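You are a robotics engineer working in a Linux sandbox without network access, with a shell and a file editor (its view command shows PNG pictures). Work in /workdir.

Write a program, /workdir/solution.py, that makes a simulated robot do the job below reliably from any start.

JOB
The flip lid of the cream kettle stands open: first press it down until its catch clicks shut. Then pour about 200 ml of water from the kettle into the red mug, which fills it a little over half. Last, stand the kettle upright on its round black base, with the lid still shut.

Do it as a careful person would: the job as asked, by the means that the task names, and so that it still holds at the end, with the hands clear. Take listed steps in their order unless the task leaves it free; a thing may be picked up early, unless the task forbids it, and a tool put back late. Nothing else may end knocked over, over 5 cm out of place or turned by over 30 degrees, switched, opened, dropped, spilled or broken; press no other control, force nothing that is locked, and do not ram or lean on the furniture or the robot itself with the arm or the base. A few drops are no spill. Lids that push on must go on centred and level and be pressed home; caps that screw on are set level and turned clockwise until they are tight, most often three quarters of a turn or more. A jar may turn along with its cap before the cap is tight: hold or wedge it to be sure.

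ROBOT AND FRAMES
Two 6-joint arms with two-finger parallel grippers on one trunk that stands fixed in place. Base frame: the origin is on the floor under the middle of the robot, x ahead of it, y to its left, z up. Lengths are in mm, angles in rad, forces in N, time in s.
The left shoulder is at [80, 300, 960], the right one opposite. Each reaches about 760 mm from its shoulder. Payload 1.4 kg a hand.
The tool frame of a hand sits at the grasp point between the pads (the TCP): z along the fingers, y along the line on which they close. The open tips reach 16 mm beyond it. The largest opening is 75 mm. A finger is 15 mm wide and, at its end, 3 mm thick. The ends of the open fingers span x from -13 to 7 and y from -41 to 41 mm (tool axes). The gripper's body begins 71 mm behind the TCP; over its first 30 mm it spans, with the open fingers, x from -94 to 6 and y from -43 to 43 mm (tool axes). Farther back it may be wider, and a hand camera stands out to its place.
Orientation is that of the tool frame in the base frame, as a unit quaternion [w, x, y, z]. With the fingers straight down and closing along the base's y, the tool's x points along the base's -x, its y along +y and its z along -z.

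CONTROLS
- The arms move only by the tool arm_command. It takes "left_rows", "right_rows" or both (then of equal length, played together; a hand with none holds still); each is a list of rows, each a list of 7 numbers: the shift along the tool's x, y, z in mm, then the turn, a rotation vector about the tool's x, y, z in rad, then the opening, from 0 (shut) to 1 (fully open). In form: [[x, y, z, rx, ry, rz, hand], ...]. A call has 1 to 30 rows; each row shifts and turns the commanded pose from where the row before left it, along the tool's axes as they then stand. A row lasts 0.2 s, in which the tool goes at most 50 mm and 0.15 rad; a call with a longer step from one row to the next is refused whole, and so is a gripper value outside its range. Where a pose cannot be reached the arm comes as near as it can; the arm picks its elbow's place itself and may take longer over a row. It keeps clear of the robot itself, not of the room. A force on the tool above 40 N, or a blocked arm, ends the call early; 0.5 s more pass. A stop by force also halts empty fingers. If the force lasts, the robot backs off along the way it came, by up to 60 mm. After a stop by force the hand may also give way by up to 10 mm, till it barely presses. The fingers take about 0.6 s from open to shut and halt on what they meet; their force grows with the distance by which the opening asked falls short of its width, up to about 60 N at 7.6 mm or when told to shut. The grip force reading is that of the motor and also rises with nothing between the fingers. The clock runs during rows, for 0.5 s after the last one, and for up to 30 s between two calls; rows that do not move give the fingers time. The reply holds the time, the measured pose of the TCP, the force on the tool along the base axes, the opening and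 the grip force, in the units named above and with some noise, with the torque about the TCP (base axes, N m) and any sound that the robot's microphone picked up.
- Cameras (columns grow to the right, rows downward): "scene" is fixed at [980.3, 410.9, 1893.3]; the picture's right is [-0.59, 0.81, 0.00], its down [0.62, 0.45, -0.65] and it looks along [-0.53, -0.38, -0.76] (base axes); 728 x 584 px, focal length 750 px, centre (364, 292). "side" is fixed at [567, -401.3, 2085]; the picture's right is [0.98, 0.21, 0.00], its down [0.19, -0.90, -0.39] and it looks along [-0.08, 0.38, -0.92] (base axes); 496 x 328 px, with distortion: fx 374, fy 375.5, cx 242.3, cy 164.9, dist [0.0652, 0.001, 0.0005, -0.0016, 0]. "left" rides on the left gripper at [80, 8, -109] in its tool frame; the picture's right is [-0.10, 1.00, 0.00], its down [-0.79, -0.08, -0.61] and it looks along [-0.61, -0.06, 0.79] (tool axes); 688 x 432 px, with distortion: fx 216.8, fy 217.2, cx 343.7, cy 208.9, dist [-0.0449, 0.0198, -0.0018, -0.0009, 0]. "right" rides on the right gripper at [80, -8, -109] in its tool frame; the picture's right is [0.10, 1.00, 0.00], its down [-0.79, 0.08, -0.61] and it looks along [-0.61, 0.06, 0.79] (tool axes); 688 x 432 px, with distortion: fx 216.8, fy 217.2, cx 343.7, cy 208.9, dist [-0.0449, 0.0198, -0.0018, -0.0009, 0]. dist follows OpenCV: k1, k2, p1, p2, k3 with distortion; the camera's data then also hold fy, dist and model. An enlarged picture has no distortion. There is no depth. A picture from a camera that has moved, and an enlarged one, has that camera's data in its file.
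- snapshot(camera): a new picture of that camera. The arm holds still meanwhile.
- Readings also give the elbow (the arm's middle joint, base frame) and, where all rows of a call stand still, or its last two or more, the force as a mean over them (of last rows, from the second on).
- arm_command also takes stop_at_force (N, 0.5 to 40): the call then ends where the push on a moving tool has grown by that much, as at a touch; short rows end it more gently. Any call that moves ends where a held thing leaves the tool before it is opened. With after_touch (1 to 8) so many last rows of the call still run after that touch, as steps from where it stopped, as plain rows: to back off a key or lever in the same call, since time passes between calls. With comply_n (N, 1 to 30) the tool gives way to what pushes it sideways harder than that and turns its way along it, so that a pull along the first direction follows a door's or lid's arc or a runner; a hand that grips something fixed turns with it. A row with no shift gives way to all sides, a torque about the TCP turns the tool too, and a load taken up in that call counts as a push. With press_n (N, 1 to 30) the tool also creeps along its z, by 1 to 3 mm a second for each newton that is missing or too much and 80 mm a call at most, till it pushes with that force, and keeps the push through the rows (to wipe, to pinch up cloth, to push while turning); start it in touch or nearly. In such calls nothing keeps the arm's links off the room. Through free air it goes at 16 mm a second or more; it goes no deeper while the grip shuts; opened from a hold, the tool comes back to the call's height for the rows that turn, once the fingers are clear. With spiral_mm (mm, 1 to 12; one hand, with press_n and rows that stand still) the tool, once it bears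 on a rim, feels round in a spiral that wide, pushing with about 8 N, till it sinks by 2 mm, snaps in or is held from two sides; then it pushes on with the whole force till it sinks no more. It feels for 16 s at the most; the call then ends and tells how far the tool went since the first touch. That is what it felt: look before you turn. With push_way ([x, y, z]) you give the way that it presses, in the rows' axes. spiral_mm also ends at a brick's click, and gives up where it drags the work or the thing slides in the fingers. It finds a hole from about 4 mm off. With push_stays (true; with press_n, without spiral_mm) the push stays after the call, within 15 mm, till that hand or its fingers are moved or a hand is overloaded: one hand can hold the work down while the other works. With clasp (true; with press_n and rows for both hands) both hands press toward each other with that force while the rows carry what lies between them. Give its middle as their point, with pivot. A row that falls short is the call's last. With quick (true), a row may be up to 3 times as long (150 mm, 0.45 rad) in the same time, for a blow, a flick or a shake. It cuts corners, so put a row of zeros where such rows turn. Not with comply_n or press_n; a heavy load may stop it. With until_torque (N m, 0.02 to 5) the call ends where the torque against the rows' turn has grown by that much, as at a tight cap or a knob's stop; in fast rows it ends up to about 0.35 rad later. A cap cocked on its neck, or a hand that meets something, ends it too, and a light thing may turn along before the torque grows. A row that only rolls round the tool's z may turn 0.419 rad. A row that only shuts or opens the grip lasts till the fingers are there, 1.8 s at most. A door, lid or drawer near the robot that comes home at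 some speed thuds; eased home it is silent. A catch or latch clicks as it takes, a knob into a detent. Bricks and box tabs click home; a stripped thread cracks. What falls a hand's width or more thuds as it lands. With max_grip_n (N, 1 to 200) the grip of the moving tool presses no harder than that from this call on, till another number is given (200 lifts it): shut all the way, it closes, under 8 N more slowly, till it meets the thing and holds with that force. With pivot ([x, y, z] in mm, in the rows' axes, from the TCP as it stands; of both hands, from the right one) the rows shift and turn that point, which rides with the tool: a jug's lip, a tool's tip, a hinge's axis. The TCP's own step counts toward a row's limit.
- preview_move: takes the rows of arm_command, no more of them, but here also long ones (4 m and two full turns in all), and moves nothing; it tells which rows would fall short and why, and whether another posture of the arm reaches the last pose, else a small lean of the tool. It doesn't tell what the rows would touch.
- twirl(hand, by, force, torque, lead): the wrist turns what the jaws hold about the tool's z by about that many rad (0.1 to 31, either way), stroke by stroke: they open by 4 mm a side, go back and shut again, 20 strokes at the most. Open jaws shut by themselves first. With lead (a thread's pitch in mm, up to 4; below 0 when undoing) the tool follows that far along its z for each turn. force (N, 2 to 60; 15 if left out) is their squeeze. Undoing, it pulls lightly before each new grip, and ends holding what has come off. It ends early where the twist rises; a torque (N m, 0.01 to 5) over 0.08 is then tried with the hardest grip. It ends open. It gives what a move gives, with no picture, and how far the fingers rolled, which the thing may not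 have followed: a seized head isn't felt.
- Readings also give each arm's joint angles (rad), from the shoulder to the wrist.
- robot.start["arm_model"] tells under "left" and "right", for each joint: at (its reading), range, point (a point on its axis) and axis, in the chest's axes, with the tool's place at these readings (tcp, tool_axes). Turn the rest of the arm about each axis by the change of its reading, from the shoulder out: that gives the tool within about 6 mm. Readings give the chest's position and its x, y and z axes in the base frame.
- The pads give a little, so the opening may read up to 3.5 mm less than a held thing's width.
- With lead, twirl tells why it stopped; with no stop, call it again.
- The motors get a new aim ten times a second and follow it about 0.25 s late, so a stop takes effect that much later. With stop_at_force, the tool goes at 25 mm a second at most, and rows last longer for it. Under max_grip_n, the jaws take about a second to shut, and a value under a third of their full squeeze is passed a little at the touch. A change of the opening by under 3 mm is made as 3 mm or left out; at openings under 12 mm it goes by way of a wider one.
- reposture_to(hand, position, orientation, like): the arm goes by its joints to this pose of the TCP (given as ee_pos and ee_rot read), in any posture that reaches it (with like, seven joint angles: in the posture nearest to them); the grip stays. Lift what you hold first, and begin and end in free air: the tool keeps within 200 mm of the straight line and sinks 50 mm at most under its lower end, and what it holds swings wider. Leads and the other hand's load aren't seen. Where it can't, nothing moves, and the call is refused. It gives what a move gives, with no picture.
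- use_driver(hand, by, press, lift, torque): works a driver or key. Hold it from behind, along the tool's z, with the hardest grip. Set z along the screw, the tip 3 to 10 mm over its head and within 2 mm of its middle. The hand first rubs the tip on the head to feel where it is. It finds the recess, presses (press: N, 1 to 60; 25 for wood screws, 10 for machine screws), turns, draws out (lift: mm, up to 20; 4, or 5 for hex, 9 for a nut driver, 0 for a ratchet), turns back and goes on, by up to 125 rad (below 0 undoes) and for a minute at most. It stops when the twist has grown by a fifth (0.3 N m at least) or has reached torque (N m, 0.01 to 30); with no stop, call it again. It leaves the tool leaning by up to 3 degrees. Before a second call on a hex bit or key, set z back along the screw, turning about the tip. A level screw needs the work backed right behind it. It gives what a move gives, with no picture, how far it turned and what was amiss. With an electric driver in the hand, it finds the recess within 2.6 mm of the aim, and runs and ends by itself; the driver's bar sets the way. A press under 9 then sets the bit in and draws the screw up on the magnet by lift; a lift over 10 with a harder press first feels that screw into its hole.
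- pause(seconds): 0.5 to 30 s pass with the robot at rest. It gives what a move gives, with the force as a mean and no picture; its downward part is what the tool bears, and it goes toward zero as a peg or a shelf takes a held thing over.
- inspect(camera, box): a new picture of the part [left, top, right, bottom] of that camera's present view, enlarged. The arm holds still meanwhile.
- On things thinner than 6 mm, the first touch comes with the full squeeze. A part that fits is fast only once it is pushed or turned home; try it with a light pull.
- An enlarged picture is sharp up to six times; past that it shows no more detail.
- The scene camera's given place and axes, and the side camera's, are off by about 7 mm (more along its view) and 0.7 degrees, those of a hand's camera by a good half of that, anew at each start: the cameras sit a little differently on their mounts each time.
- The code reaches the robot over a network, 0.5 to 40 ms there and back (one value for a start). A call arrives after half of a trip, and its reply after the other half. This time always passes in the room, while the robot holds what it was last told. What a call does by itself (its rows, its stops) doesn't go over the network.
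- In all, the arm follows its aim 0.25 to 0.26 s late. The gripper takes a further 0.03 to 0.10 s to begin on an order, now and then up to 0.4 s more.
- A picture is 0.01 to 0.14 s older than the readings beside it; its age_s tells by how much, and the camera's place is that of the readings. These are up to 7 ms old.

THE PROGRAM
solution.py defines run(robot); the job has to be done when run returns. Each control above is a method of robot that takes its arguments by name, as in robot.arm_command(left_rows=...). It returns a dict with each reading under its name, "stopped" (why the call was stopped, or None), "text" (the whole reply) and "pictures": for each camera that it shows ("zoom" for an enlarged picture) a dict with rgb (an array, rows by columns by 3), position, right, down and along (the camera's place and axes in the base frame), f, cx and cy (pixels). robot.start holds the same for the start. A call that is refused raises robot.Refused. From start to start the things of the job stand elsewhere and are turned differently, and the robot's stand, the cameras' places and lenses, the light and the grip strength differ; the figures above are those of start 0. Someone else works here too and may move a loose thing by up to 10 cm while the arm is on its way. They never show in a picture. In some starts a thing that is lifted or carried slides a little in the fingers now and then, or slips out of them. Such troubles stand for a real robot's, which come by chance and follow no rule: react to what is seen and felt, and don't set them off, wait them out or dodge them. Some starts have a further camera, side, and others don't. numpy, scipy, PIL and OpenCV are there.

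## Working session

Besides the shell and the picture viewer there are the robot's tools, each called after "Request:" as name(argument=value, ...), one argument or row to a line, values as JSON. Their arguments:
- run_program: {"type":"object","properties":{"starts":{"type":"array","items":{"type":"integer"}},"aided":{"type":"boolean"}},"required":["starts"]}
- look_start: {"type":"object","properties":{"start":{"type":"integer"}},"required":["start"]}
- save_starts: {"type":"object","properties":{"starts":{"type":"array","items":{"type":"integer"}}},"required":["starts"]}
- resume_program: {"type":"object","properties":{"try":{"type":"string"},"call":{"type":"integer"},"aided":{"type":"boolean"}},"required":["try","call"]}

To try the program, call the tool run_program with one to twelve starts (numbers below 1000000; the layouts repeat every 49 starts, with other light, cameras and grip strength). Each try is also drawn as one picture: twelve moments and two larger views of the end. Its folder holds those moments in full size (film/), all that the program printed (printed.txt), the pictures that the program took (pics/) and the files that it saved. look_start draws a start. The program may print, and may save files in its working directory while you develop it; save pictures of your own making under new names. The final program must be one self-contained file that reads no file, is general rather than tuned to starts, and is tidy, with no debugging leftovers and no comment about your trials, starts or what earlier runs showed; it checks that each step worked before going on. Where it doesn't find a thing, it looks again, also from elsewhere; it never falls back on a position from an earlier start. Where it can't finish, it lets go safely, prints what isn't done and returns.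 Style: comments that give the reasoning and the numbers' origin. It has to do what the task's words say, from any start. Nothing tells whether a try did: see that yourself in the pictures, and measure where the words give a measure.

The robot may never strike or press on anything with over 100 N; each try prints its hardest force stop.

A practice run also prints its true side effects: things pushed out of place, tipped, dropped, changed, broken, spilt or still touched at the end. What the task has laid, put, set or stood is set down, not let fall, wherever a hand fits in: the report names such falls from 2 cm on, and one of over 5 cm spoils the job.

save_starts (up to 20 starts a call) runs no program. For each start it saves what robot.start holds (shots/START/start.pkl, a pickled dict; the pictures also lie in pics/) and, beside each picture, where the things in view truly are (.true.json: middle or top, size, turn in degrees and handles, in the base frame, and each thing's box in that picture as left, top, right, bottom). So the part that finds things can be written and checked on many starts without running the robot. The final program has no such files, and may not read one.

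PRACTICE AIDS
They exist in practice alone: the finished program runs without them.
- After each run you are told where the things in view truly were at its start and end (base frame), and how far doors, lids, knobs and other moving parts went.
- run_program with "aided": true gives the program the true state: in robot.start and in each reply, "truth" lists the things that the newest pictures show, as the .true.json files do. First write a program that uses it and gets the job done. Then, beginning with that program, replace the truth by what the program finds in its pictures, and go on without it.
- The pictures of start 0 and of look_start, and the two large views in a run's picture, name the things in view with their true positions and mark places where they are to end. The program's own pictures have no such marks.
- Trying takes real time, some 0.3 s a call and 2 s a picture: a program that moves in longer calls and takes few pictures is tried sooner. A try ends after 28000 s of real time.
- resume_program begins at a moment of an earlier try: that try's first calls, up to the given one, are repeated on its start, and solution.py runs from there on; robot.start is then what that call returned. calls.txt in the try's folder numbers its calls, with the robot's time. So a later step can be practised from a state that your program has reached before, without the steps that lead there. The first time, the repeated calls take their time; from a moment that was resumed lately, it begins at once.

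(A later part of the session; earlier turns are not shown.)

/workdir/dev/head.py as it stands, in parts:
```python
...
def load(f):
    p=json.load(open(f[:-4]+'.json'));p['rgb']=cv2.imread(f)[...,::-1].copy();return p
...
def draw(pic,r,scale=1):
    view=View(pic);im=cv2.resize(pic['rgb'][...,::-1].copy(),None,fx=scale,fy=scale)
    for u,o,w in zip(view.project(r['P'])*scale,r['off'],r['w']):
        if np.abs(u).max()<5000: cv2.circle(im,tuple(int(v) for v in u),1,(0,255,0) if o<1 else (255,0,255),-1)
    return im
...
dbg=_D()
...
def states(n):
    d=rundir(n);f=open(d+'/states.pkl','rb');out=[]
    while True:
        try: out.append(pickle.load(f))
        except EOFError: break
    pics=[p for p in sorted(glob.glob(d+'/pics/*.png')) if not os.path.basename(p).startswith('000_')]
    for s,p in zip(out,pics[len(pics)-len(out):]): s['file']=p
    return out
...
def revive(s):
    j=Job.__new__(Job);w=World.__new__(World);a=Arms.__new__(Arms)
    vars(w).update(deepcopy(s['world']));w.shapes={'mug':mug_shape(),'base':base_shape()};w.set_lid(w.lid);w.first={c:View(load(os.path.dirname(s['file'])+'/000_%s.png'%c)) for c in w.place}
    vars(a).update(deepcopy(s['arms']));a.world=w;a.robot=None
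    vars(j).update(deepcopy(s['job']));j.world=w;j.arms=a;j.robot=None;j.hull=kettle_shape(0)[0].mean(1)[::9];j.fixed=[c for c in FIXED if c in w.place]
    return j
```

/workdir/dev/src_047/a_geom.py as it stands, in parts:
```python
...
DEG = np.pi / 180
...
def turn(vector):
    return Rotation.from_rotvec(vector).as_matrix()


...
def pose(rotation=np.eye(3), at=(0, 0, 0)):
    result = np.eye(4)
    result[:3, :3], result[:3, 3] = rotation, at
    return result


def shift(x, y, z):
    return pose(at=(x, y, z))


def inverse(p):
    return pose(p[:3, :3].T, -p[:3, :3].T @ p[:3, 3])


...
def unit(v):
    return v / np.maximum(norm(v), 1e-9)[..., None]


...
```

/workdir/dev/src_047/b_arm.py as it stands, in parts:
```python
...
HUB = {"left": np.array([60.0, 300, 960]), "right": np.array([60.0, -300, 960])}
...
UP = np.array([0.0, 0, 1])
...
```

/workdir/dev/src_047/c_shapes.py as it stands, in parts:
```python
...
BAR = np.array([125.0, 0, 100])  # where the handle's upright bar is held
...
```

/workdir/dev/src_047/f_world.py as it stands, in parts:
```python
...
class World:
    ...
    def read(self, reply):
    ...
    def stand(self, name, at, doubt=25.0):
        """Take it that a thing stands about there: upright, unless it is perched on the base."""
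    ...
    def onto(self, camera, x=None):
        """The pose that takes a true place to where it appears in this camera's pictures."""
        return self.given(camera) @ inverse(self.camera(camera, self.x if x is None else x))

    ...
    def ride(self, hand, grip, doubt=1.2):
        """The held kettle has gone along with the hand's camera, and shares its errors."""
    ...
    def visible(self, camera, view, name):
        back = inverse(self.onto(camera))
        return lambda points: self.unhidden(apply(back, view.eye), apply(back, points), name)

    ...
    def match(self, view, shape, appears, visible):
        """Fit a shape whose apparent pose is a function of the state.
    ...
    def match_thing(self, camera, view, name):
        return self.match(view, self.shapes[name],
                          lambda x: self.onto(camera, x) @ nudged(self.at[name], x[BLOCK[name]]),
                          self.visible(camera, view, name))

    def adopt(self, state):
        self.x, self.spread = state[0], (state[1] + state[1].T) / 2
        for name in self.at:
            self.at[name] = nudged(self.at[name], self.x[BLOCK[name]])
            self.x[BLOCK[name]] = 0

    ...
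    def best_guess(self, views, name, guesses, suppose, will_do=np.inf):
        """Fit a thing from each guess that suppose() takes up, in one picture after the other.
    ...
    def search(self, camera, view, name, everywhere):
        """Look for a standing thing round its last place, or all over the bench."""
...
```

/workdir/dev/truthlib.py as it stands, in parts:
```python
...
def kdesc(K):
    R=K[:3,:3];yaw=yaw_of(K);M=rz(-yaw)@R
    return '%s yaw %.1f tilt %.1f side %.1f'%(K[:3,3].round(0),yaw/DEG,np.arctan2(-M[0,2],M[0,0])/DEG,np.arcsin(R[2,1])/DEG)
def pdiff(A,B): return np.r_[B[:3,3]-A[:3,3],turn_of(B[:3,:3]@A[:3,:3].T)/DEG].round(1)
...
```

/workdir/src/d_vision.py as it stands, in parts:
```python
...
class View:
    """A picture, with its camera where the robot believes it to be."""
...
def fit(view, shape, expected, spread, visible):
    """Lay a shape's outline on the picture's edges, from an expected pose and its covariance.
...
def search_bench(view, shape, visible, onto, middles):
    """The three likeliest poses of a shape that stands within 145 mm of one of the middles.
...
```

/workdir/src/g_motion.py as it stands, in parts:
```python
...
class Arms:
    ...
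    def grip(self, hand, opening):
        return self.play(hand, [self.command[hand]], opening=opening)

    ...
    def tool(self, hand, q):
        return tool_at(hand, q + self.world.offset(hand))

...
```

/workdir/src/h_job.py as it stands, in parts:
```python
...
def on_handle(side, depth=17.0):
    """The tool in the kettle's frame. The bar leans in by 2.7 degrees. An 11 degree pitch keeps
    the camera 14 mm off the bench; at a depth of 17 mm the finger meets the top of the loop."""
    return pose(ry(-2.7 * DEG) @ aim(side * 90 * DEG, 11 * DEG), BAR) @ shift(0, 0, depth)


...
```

```bash
cd /workdir && cat > dev/p1.py <<'EOF'
exec(open('/workdir/dev/head.py').read())
S=states('47_123')
Z=[s for s in S if 226<=s['calls']<=241]
ims=[]
for s in Z:
    im=cv2.imread(s['file']);print(s['calls'],s['camera'],im.shape)
    im=cv2.resize(im,(600,int(600*im.shape[0]/im.shape[1])));im=np.pad(im,((0,490-im.shape[0]),(0,0),(0,0)));ims.append(im)
while len(ims)%3: ims.append(ims[0]*0)
cv2.imwrite('v/a.png',np.vstack([np.hstack(ims[i:i+3]) for i in range(0,len(ims),3)]))
EOF
python dev/p1.py; sed -n '/^2[12][0-9] /p' runs/047_start123/dbg.txt | cut -c1-220;  grep -A30 "^241 .*searched" runs/047_start123/dbg.txt | cut -c1-200
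```

```text
226 scene (584, 728, 3)
230 left (432, 688, 3)
231 scene (584, 728, 3)
232 side (328, 496, 3)
237 scene (584, 728, 3)
238 side (328, 496, 3)
240 left (432, 688, 3)
212 192s approach ['kettle'] [534. -11. 929.] yaw 173.1 tilt -0.4 side -0.1
226 201s grasp w 20.5 slid -0 [532. -12. 930.] yaw 173.2 tilt -0.1 side 0.0 grip [-1.   2.5  0.9 -0.4 -0.2  0.3]
227 201s seat [ 64.3 310.7  16.4]
227 201s base {('left', 1): np.float64(1.0), ('left', -1): np.float64(1.0), ('right', 1): np.float64(-36.16), ('right', -1): np.float64(-36.16)}
228 208s STOP left stopped in row 30 (left hand): the arm was blocked; the commanded pose is now the measured one stopped in row 30 (left hand): the arm was blocked; the commanded pose is now the measured one [ -0.5  -5.
229 209s    dq [ 0.   0.   0.   0.  -0.1 -0.1] model [ 0.   3.7  2.7  6.3  0.5 -6.5] q [-21.  31.  72. -16.  46.  -9.]
241 244s searched left kettle True [646. 447.]
241 244s fingers clear by 187
242 250s let go [646. 447. 932.] yaw -6.8 tilt -0.5 side 2.6
245 254s   miss scene kettle [398.     0.1    1.86]
245 254s refit False
245 254s searched scene kettle False 
246 254s   miss side kettle [235.     0.09   1.49]
246 254s refit False
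246 254s searched side kettle False 
246 254s seat [ -49.8 -147.8   13.9]
246 254s base {('left', 1): np.float64(1.0), ('left', -1): np.float64(1.0), ('right', 1): np.float64(-36.16), ('right', -1): np.float64(-36.16)}
247 254s   miss scene kettle [403.     0.11   0.95]
247 254s refit False
247 254s searched scene kettle False 
248 254s   miss side kettle [238.     0.1    2.08]
248 254s refit False
248 254s searched side kettle False 
250 273s   miss scene kettle [402.     0.1    1.24]
250 273s refit False
250 273s searched scene kettle False 
251 273s   miss side kettle [233.     0.12   1.61]
251 273s refit False
251 273s searched side kettle False 
253 286s   miss left kettle [228.     0.32  11.88]
253 286s refit False
253 286s searched left kettle True [659. 177.]
254 294s take ('left', 1) now 0.53 False
258 299s approach ['kettle', 'mug'] [661. 182. 942.] yaw -160.7 tilt -1.9 side -11.4
275 311s grasp w 20.2 slid -6 [661. 181. 942.] yaw -160.8 tilt -3.0 side -11.1 grip [-0.3  2.2 -4.6 -0.9 -1.2  0.7]
277 311s seat [-64.9 117.5   3.6]
277 311s base {('left', 1): np.float64(1.0), ('left', -1): np.float64(1.0), ('right', 1): np.float64(-36.16), ('right', -1): np.float64(-36.16)}
```

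View /workdir/v/a.png

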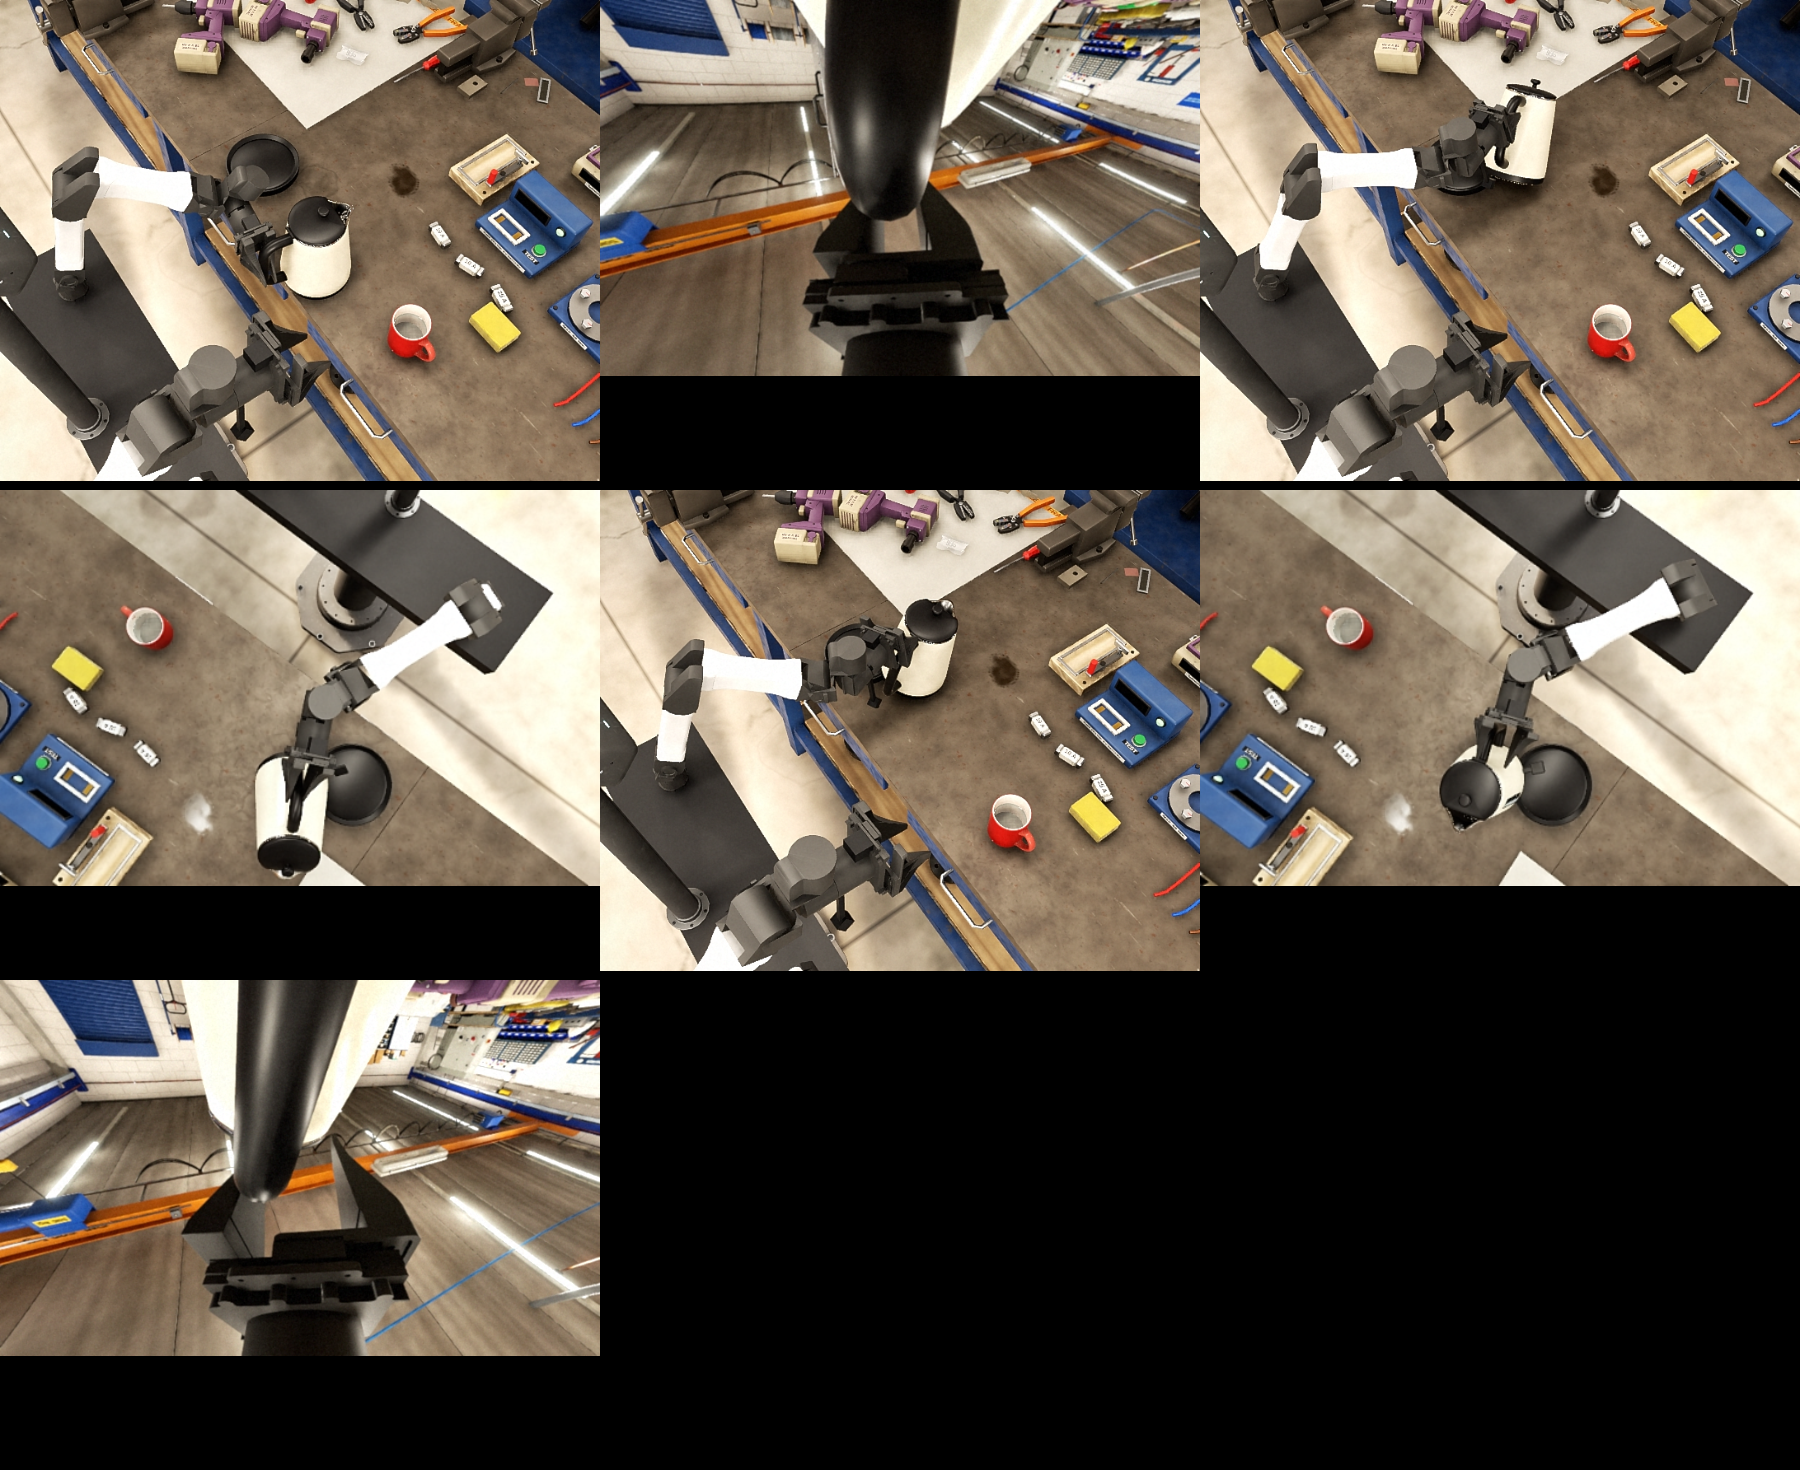

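```bash
cd /workdir && cat > dev/p1.py <<'EOF'
exec(open('/workdir/dev/head.py').read())
S=states('47_123')
Z={s['camera']:s for s in S if 230<=s['calls']<=232}
j=revive(Z['side']);w=j.world
pics={c:load(Z[c]['file']) for c in ('scene','side','left')};views={c:View(p) for c,p in pics.items()}
hand,side=j.hold;grip=j.grip
print(j.hold,w.width)
outward=unit(grip[:3,2]*[1,1,0])
res=[]
t=time.time()
for axis in ([1,0,1],[1,0,0.5],[1,0,0]):
  for swing in (15,26,37,48):
    for slide in (8,24,40):
        g=pose(turn(side*swing*DEG*np.array(axis)),BAR+slide*(UP-0.45*outward))@shift(*-BAR)@grip
        j2=revive(Z['side']);w=j2.world;w.ride(hand,g,6);shown,hits=np.zeros(0,bool),0;qs=[]
        for c,v in views.items():
            more,q,_,st=w.match_thing(c,v,'kettle');qs.append(round(q,2));shown,hits=np.r_[shown,more],hits+q*more.sum()
            if q>0.4: w.adopt(st)
        g2=inverse(w.at['kettle'])@w.tool(hand)
        print(axis,swing,slide,qs,round(hits/max(shown.sum(),1),2),kdesc(w.at['kettle']),pdiff(on_handle(side),g2))
print(time.time()-t)
EOF
python dev/p1.py
```

```text
('left', 1) {'left': 22.7, 'right': 52.7}
[1, 0, 1] 15 8 [np.float64(0.09), np.float64(0.2), np.float64(0.53)] 0.25 [ 632.  278. 1043.] yaw -76.3 tilt 1.1 side 2.6 [-35.6   1.2  17.4  11.8  -6.4  12.6]
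[1, 0, 1] 15 24 [np.float64(0.11), np.float64(0.2), np.float64(0.41)] 0.23 [ 641.  291. 1031.] yaw -85.0 tilt 12.3 side 2.4 [-3.6  4.6  7.1 14.7  5.9 19.8]
[1, 0, 1] 15 40 [np.float64(0.15), np.float64(0.27), np.float64(0.44)] 0.28 [ 640.  294. 1019.] yaw -84.2 tilt 11.0 side 1.3 [-0.7  1.1 21.5 15.4  4.2 19.1]
[1, 0, 1] 26 8 [np.float64(0.22), np.float64(0.21), np.float64(0.41)] 0.27 [ 634.  292. 1045.] yaw -94.2 tilt 8.4 side -5.0 [-15.9  11.6   5.3  22.4   1.2  28.6]
[1, 0, 1] 26 24 [np.float64(0.12), np.float64(0.22), np.float64(0.47)] 0.23 [ 637.  295. 1019.] yaw -97.1 tilt 7.6 side -8.9 [-12.1   1.6  34.1  26.3  -0.5  31.2]
[1, 0, 1] 26 40 [np.float64(0.11), np.float64(0.33), np.float64(0.48)] 0.28 [ 639.  294. 1010.] yaw -98.0 tilt 9.1 side -8.9 [-9.2 -1.2 40.3 26.8  1.  31.7]
[1, 0, 1] 37 8 [np.float64(0.28), np.float64(0.12), np.float64(0.47)] 0.25 [ 640.  299. 1022.] yaw -108.2 tilt 15.2 side -25.3 [  0.6 -25.   22.8  45.4   0.3  37.4]
[1, 0, 1] 37 24 [np.float64(0.07), np.float64(0.18), np.float64(0.51)] 0.2 [ 637.  290. 1008.] yaw -110.2 tilt 16.3 side -22.3 [ -4.6 -20.   36.4  43.3   2.4  39.6]
[1, 0, 1] 37 40 [np.float64(0.19), np.float64(0.19), np.float64(0.6)] 0.26 [637. 288. 999.] yaw -111.1 tilt 15.7 side -20.6 [ -6.6 -17.5  47.3  41.7   2.5  41. ]
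[1, 0, 1] 48 8 [np.float64(0.15), np.float64(0.19), np.float64(0.49)] 0.24 [ 645.  308. 1027.] yaw -118.9 tilt 22.4 side -20.4 [12.7  4.1  7.8 45.3  7.9 46.4]
[1, 0, 1] 48 24 [np.float64(0.17), np.float64(0.21), np.float64(0.58)] 0.28 [ 634.  305. 1009.] yaw -120.4 tilt 20.7 side -20.2 [ 7.4  7.6 33.7 44.6  6.4 48.5]
[1, 0, 1] 48 40 [np.float64(0.19), np.float64(0.15), np.float64(0.76)] 0.25 [622. 267. 990.] yaw -118.9 tilt 16.7 side -22.0 [-32.7 -13.5  67.3  44.3   2.   48.3]
[1, 0, 0.5] 15 8 [np.float64(0.09), np.float64(0.4), np.float64(0.45)] 0.29 [ 596.  290. 1021.] yaw -73.1 tilt -2.7 side 3.3 [-24.4  28.2  45.2   9.9  -9.2   9.7]
[1, 0, 0.5] 15 24 [np.float64(0.18), np.float64(0.32), np.float64(0.52)] 0.32 [ 630.  287. 1016.] yaw -73.4 tilt 0.6 side -0.7 [-26.3 -10.9  45.1  14.7  -7.6   9.6]
[1, 0, 0.5] 15 40 [np.float64(0.18), np.float64(0.22), np.float64(0.56)] 0.3 [ 616.  295. 1022.] yaw -76.5 tilt 6.5 side 1.2 [-3.5 11.2 26.4 13.8 -1.2 12.1]
[1, 0, 0.5] 26 8 [np.float64(0.06), np.float64(0.3), np.float64(0.61)] 0.27 [ 618.  274. 1046.] yaw -74.4 tilt 0.3 side -7.9 [-37.4  -8.1  17.9  21.9  -8.5  10.1]
[1, 0, 0.5] 26 24 [np.float64(0.08), np.float64(0.29), np.float64(0.57)] 0.27 [ 616.  268. 1037.] yaw -75.5 tilt 4.9 side -9.6 [-33.1  -8.1  20.8  24.2  -4.1  10.1]
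[1, 0, 0.5] 26 40 [np.float64(0.12), np.float64(0.28), np.float64(0.45)] 0.27 [ 610.  287. 1019.] yaw -80.9 tilt 10.5 side -6.5 [-2.6  7.  27.1 22.4  2.  14.7]
[1, 0, 0.5] 37 8 [np.float64(0.11), np.float64(0.27), np.float64(0.54)] 0.28 [ 598.  266. 1042.] yaw -94.1 tilt 12.8 side -14.4 [-33.   23.6  17.   32.6   2.8  26. ]
[1, 0, 0.5] 37 24 [np.float64(0.1), np.float64(0.3), np.float64(0.4)] 0.24 [ 603.  285. 1017.] yaw -87.1 tilt 10.7 side -20.2 [ -6.8 -12.1  36.5  36.7  -0.3  18.7]
[1, 0, 0.5] 37 40 [np.float64(0.11), np.float64(0.26), np.float64(0.48)] 0.25 [592. 267. 996.] yaw -96.4 tilt 12.8 side -15.6 [-25.1  17.2  63.9  34.    2.5  28.2]
[1, 0, 0.5] 48 8 [np.float64(0.11), np.float64(0.25), np.float64(0.57)] 0.27 [ 606.  271. 1033.] yaw -104.5 tilt 21.4 side -18.4 [-19.1  15.6  15.5  40.4   9.2  32.9]
[1, 0, 0.5] 48 24 [np.float64(0.13), np.float64(0.26), np.float64(0.53)] 0.27 [ 593.  265. 1037.] yaw -100.4 tilt 19.8 side -22.6 [-24.8  12.6  21.2  43.1   6.4  28.4]
[1, 0, 0.5] 48 40 [np.float64(0.15), np.float64(0.31), np.float64(0.42)] 0.27 [596. 277. 996.] yaw -106.9 tilt 26.6 side -33.9 [  9.1 -33.   43.   56.3   7.1  28.7]
[1, 0, 0] 15 8 [np.float64(0.1), np.float64(0.31), np.float64(0.38)] 0.25 [ 604.  284. 1031.] yaw -65.1 tilt 9.0 side -1.2 [-1.  -1.3 13.9 14.6 -0.2  0.2]
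[1, 0, 0] 15 24 [np.float64(0.13), np.float64(0.3), np.float64(0.57)] 0.29 [ 618.  278. 1017.] yaw -59.5 tilt 0.8 side 1.1 [-29.4 -14.9  44.5  11.8  -9.   -4.1]
[1, 0, 0] 15 40 [np.float64(0.19), np.float64(0.27), np.float64(0.46)] 0.3 [ 607.  285. 1015.] yaw -68.3 tilt 12.0 side 5.4 [ 5.8 17.9 19.9  8.7  3.4  4.1]
[1, 0, 0] 26 8 [np.float64(0.19), np.float64(0.25), np.float64(0.53)] 0.3 [ 600.  261. 1040.] yaw -67.5 tilt 4.1 side -11.9 [-31.8  -6.2  20.6  25.5  -5.3   2. ]
[1, 0, 0] 26 24 [np.float64(0.06), np.float64(0.27), np.float64(0.4)] 0.22 [ 591.  281. 1030.] yaw -69.5 tilt 10.3 side -10.1 [ 2.2 -0.2 16.7 24.1  1.   2.9]
[1, 0, 0] 26 40 [np.float64(0.35), np.float64(0.31), np.float64(0.53)] 0.38 [ 579.  281. 1015.] yaw -67.5 tilt 5.8 side -8.8 [ 0.8  7.8 40.7 22.4 -3.5  2. ]
[1, 0, 0] 37 8 [np.float64(0.09), np.float64(0.29), np.float64(0.45)] 0.25 [ 565.  272. 1045.] yaw -65.3 tilt 8.7 side -22.4 [ 3.5 -5.1 13.6 35.6 -1.  -2.8]
[1, 0, 0] 37 24 [np.float64(0.25), np.float64(0.21), np.float64(0.44)] 0.28 [ 564.  268. 1021.] yaw -70.8 tilt 13.1 side -25.2 [  8.1 -10.3  32.1  39.2   2.6   0.7]
[1, 0, 0] 37 40 [np.float64(0.27), np.float64(0.3), np.float64(0.49)] 0.34 [ 563.  268. 1010.] yaw -71.1 tilt 11.5 side -22.7 [ 6.9 -6.8 45.6 36.8  1.2  2. ]
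[1, 0, 0] 48 8 [np.float64(0.07), np.float64(0.23), np.float64(0.5)] 0.23 [ 548.  261. 1046.] yaw -73.4 tilt 11.8 side -27.3 [-2.3 14.2 23.8 41.7  0.9  3.4]
[1, 0, 0] 48 24 [np.float64(0.08), np.float64(0.2), np.float64(0.34)] 0.2 [ 548.  258. 1030.] yaw -71.0 tilt 10.8 side -33.8 [ -1.  -13.   39.8  47.6  -0.3   0.2]
[1, 0, 0] 48 40 [np.float64(0.32), np.float64(0.24), np.float64(0.46)] 0.32 [ 551.  262. 1022.] yaw -70.8 tilt 13.4 side -30.7 [  9.1 -12.4  37.8  44.6   2.4  -0.5]
30.36341166496277
```

```bash
cd /workdir && grep -h "searched \(left\|right\) .* True \[" runs/0[2-4]*_start*/dbg.txt /dev/null -H | cut -c1-120; cat > dev/p1.py <<'EOF'
exec(open('/workdir/dev/head.py').read())
S=states('47_123')
ims=[]
for s in S:
  if s['calls'] in (237,238,240,244,245,252):
    j=revive(s);w=j.world;pic=load(s['file']);v=View(pic);c=s['camera']
    if c in HUB: w.read if 0 else 0
    r=w.search(c,v,'kettle',False);sh,q,su,_=w.match_thing(c,v,'kettle');print(s['calls'],c,r,kdesc(w.at['kettle']),sh.sum(),sh.mean().round(2),round(q,2))
    im=draw(pic,fit.last);im=cv2.resize(im,(600,int(600*im.shape[0]/im.shape[1])));im=np.pad(im,((0,490-im.shape[0]),(0,0),(0,0)));ims.append(im)
cv2.imwrite('v/a.png',np.vstack([np.hstack(ims[i:i+3]) for i in range(0,len(ims),3)]))
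EOF
python dev/p1.py
```

```text
runs/030_start20/dbg.txt:160 124s searched right kettle True [410. 256.]
runs/030_start8/dbg.txt:292 265s searched left kettle True [722.  99.]
runs/032_start21/dbg.txt:189 162s searched left kettle True [582. 205.]
runs/032_start25/dbg.txt:220 193s searched right kettle True [616.  60.]
runs/032_start8/dbg.txt:69 96s searched right kettle True [ 260. -430.]
runs/032_start8/dbg.txt:234 217s searched left kettle True [719. 100.]
runs/035_start31/dbg.txt:261 224s searched left kettle True [667.  82.]
runs/035_start36/dbg.txt:85 103s searched right kettle True [ 316. -409.]
runs/035_start36/dbg.txt:405 369s searched left kettle True [555. 197.]
runs/036_start34/dbg.txt:172 140s searched right kettle True [527.  -5.]
runs/036_start50/dbg.txt:55 81s searched right kettle True [ 437. -443.]
runs/037_start65/dbg.txt:76 100s searched right kettle True [ 249. -400.]
runs/037_start69/dbg.txt:215 188s searched right kettle True [404. 247.]
runs/039_start70/dbg.txt:71 98s searched left mug True [ 466. -320.]
runs/039_start72/dbg.txt:169 236s searched left mug True [ 639. -490.]
runs/039_start73/dbg.txt:91 127s searched left mug True [ 530. -319.]
runs/047_start123/dbg.txt:241 244s searched left kettle True [646. 447.]
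runs/047_start123/dbg.txt:253 286s searched left kettle True [659. 177.]
237 scene False [ 624.  295. 1042.] yaw -62.7 tilt 9.3 side 13.6 270 0.76 0.13
238 side False [ 624.  295. 1042.] yaw -62.7 tilt 9.3 side 13.6 248 0.93 0.19
240 left True [646. 447. 932.] yaw -6.8 tilt -0.5 side 2.6 167 0.4 0.62
244 scene False [646. 447. 932.] yaw -6.8 tilt -0.5 side 2.6 398 1.0 0.1
245 side False [646. 447. 932.] yaw -6.8 tilt -0.5 side 2.6 235 0.75 0.09
252 left False [646. 447. 932.] yaw -6.8 tilt -0.5 side 2.6 228 0.61 0.32
```

View /workdir/v/a.png

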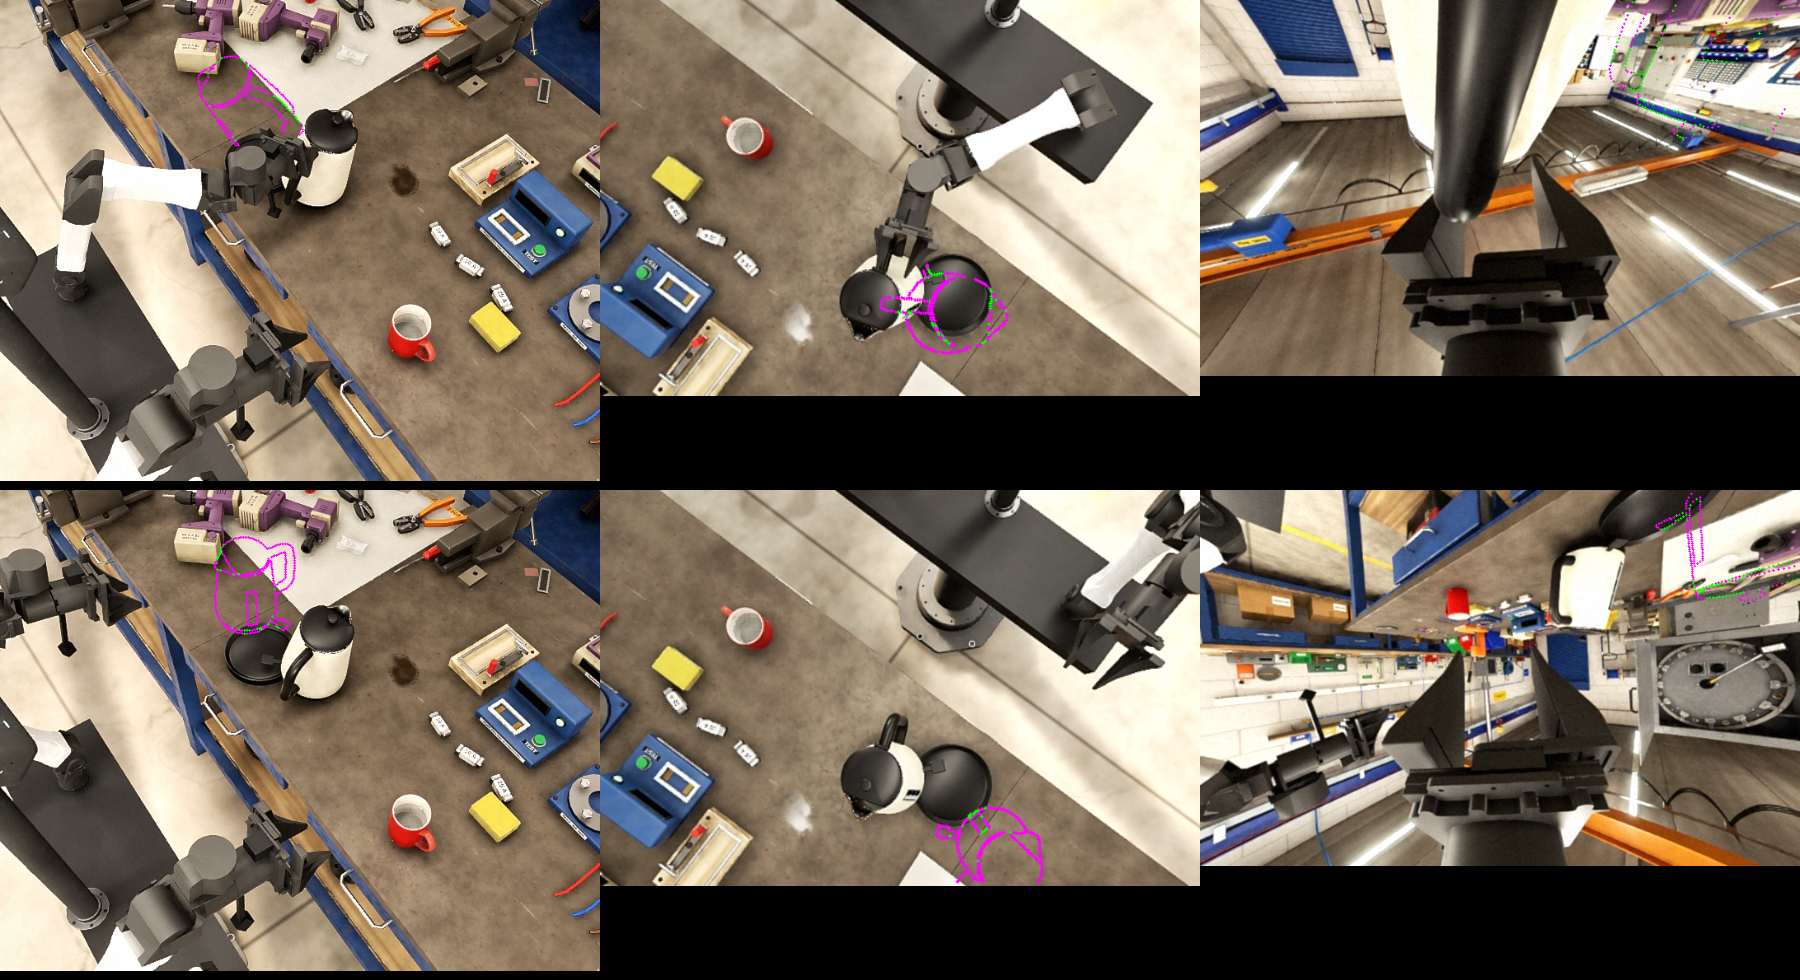

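```bash
cd /workdir && cat src/c_shapes.py | sed -n 1,40p; grep -n "SEAT\|def standing" src/*.py | head; cat > dev/p1.py <<'EOF'
exec(open('/workdir/dev/head.py').read())
import re,subprocess
L=subprocess.getoutput(r'grep -H "searched \(left\|right\) .* True \[" runs/0[2-4]*_start*/dbg.txt').split('\n')
ims=[]
for l in L:
    m=re.match(r'runs/(\d+)_start(\d+)/dbg.txt:(\d+) \S+ searched (\w+) (\w+) True (.*)',l);n,st,calls,c,name,xy=m.groups()
    s=[s for s in states(n+'_'+st) if s['calls']==int(calls)-1 and s['camera']==c][-1]
    j=revive(s);w=j.world;pic=load(s['file']);v=View(pic)
    xy=np.array(xy.strip('[] ').split(),float)
    gs=search_bench(v,w.shapes[name],w.visible(c,v,name),w.onto(c),[xy])
    r=w.best_guess({c:v},name,gs,lambda at:w.stand(name,at));sh,q,su,_=w.match_thing(c,v,name)
    print(len(ims),n,st,calls,c,name,xy,r,kdesc(w.at[name]),sh.sum(),sh.mean().round(2),round(q,2))
    im=cv2.resize(draw(pic,fit.last),(450,283));cv2.putText(im,str(len(ims)),(5,270),0,1,(0,255,255),2);ims.append(im)
while len(ims)%4: ims.append(ims[0]*0)
cv2.imwrite('v/a.png',np.vstack([np.hstack(ims[i:i+4]) for i in range(0,len(ims),4)]))
EOF
python dev/p1.py
```

```text
# ---------------------------------------------------------------- the things' shapes
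# Each shape is a list of four-cornered faces with a paint each; the sizes are the things' own,
# measured along their outlines. Origins are at the middle of the foot, and x points to the handle.

SCENERY, BLACK, STEEL, CREAM, RED, WHITE = range(6)
BRIGHTNESS = np.array([2, 0, 1, 3, 0, 3])  # only the order counts

LID_OPEN = 82 * DEG
HINGE = np.array([61.5, 0, 199])
KNOB = np.array([-14.5, 0, 222])
LIP = np.array([-78.0, 0, 196])
BAR = np.array([125.0, 0, 100])  # where the handle's upright bar is held
MUG_HEIGHT, MUG_BORE, MUG_FLOOR = 95.0, 35.5, 10.5
SEAT = 16.0  # the floor of the base's dish above the bench


def skin(rings, paints):
    """Faces between successive rings of points."""
    a, b = np.asarray(rings[:-1]), np.asarray(rings[1:])
    faces = np.stack([a, np.roll(a, -1, 1), np.roll(b, -1, 1), b], 2)
    return faces.reshape(-1, 4, 3), np.repeat(np.broadcast_to(paints, len(a)), a.shape[1])


def lathe(profile, angles=np.arange(48) * 7.5 * DEG):
    return np.array([np.c_[r * np.cos(angles), r * np.sin(angles), z + 0 * angles]
                     for r, z in profile])


def tube(path, thick, wide, paint):
    """A handle: an oval section along a path in the x-z plane, with its corners rounded."""
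    path = np.asarray(path, float)
    for _ in range(2):
        cuts = np.stack([3 * path[:-1] + path[1:], path[:-1] + 3 * path[1:]], 1) / 4
        path = np.vstack([path[:1], cuts.reshape(-1, 2), path[-1:]])
    c, s = np.cos(np.arange(12) * 30 * DEG), np.sin(np.arange(12) * 30 * DEG)
    return skin([np.c_[x + thick * dz * c, wide * s, z - thick * dx * c]
                 for (x, z), (dx, dz) in zip(path, unit(np.gradient(path, axis=0)))], paint)

src/a_geom.py:77:def standing(x, y, yaw=0.0, z=BENCH):
src/c_shapes.py:16:SEAT = 16.0  # the floor of the base's dish above the bench
src/c_shapes.py:84:    return skin(lathe([(89.5, 0), (89.5, 20), (86.5, 25), (79, 22), (78, SEAT), (40, SEAT),
src/c_shapes.py:85:                       (0, SEAT)]), BLACK)
src/f_world.py:64:        self.at[name] = standing(*at[:2, 3], yaw_of(at), BENCH + SEAT * (apart < 150))
src/h_job.py:537:            self.aloft |= apply(self.world.at["kettle"], self.hull)[:, 2].min() > BENCH + SEAT + 20
src/h_job.py:714:        return np.array([standing(*base[:2, 3], yaw, BENCH + SEAT) for yaw in yaws])
0 030 20 160 right kettle [410. 256.] False [419. 261. 972.] yaw -59.9 tilt -2.1 side 2.7 156 0.39 0.49
1 030 8 292 left kettle [722.  99.] True [717.  96. 949.] yaw -140.6 tilt -1.4 side -0.5 125 0.27 0.78
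2 032 21 189 left kettle [582. 205.] False [573. 205. 970.] yaw -69.1 tilt -0.1 side 2.8 127 0.29 0.25
3 032 25 220 right kettle [616.  60.] True [617.  60. 930.] yaw -102.0 tilt -0.0 side -0.0 147 0.33 0.88
4 032 8 69 right kettle [ 260. -430.] False [ 248. -438. 1087.] yaw -135.9 tilt 67.5 side -1.4 134 0.32 0.37
5 032 8 234 left kettle [719. 100.] True [711. 102. 947.] yaw 90.3 tilt -2.0 side -0.1 148 0.32 0.9
6 035 31 261 left kettle [667.  82.] True [662.  80. 948.] yaw -178.9 tilt -1.2 side -8.6 148 0.36 0.81
7 035 36 85 right kettle [ 316. -409.] False [ 327. -380. 1081.] yaw -125.7 tilt 62.7 side 0.2 130 0.3 0.36
8 035 36 405 left kettle [555. 197.] True [558. 199. 949.] yaw 59.7 tilt 1.1 side 3.6 157 0.37 0.81
9 036 34 172 right kettle [527.  -5.] True [524.  -6. 930.] yaw -100.9 tilt -0.0 side 0.0 142 0.35 0.63
10 036 50 55 right kettle [ 437. -443.] False [ 446. -432. 1078.] yaw -145.3 tilt 63.4 side 0.1 144 0.36 0.21
11 037 65 76 right kettle [ 249. -400.] False [ 282. -411. 1085.] yaw -130.3 tilt 63.1 side 0.3 154 0.39 0.24
12 037 69 215 right kettle [404. 247.] True [405. 247. 950.] yaw -67.5 tilt -0.1 side -4.6 168 0.39 0.79
13 039 70 71 left mug [ 466. -320.] True [ 464. -328.  930.] yaw -24.4 tilt -0.1 side 0.1 110 0.86 0.85
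14 039 72 169 left mug [ 639. -490.] True [ 649. -497.  930.] yaw 164.0 tilt 0.0 side -0.0 72 0.65 0.61
15 039 73 91 left mug [ 530. -319.] True [ 535. -318.  930.] yaw -155.3 tilt -0.1 side 0.1 109 0.89 0.91
16 047 123 241 left kettle [646. 447.] False [ 624.  295. 1042.] yaw -62.7 tilt 9.3 side 13.6 209 0.56 0.24
17 047 123 253 left kettle [659. 177.] True [659. 177. 944.] yaw -161.5 tilt -1.7 side -10.1 363 1.0 0.77
```

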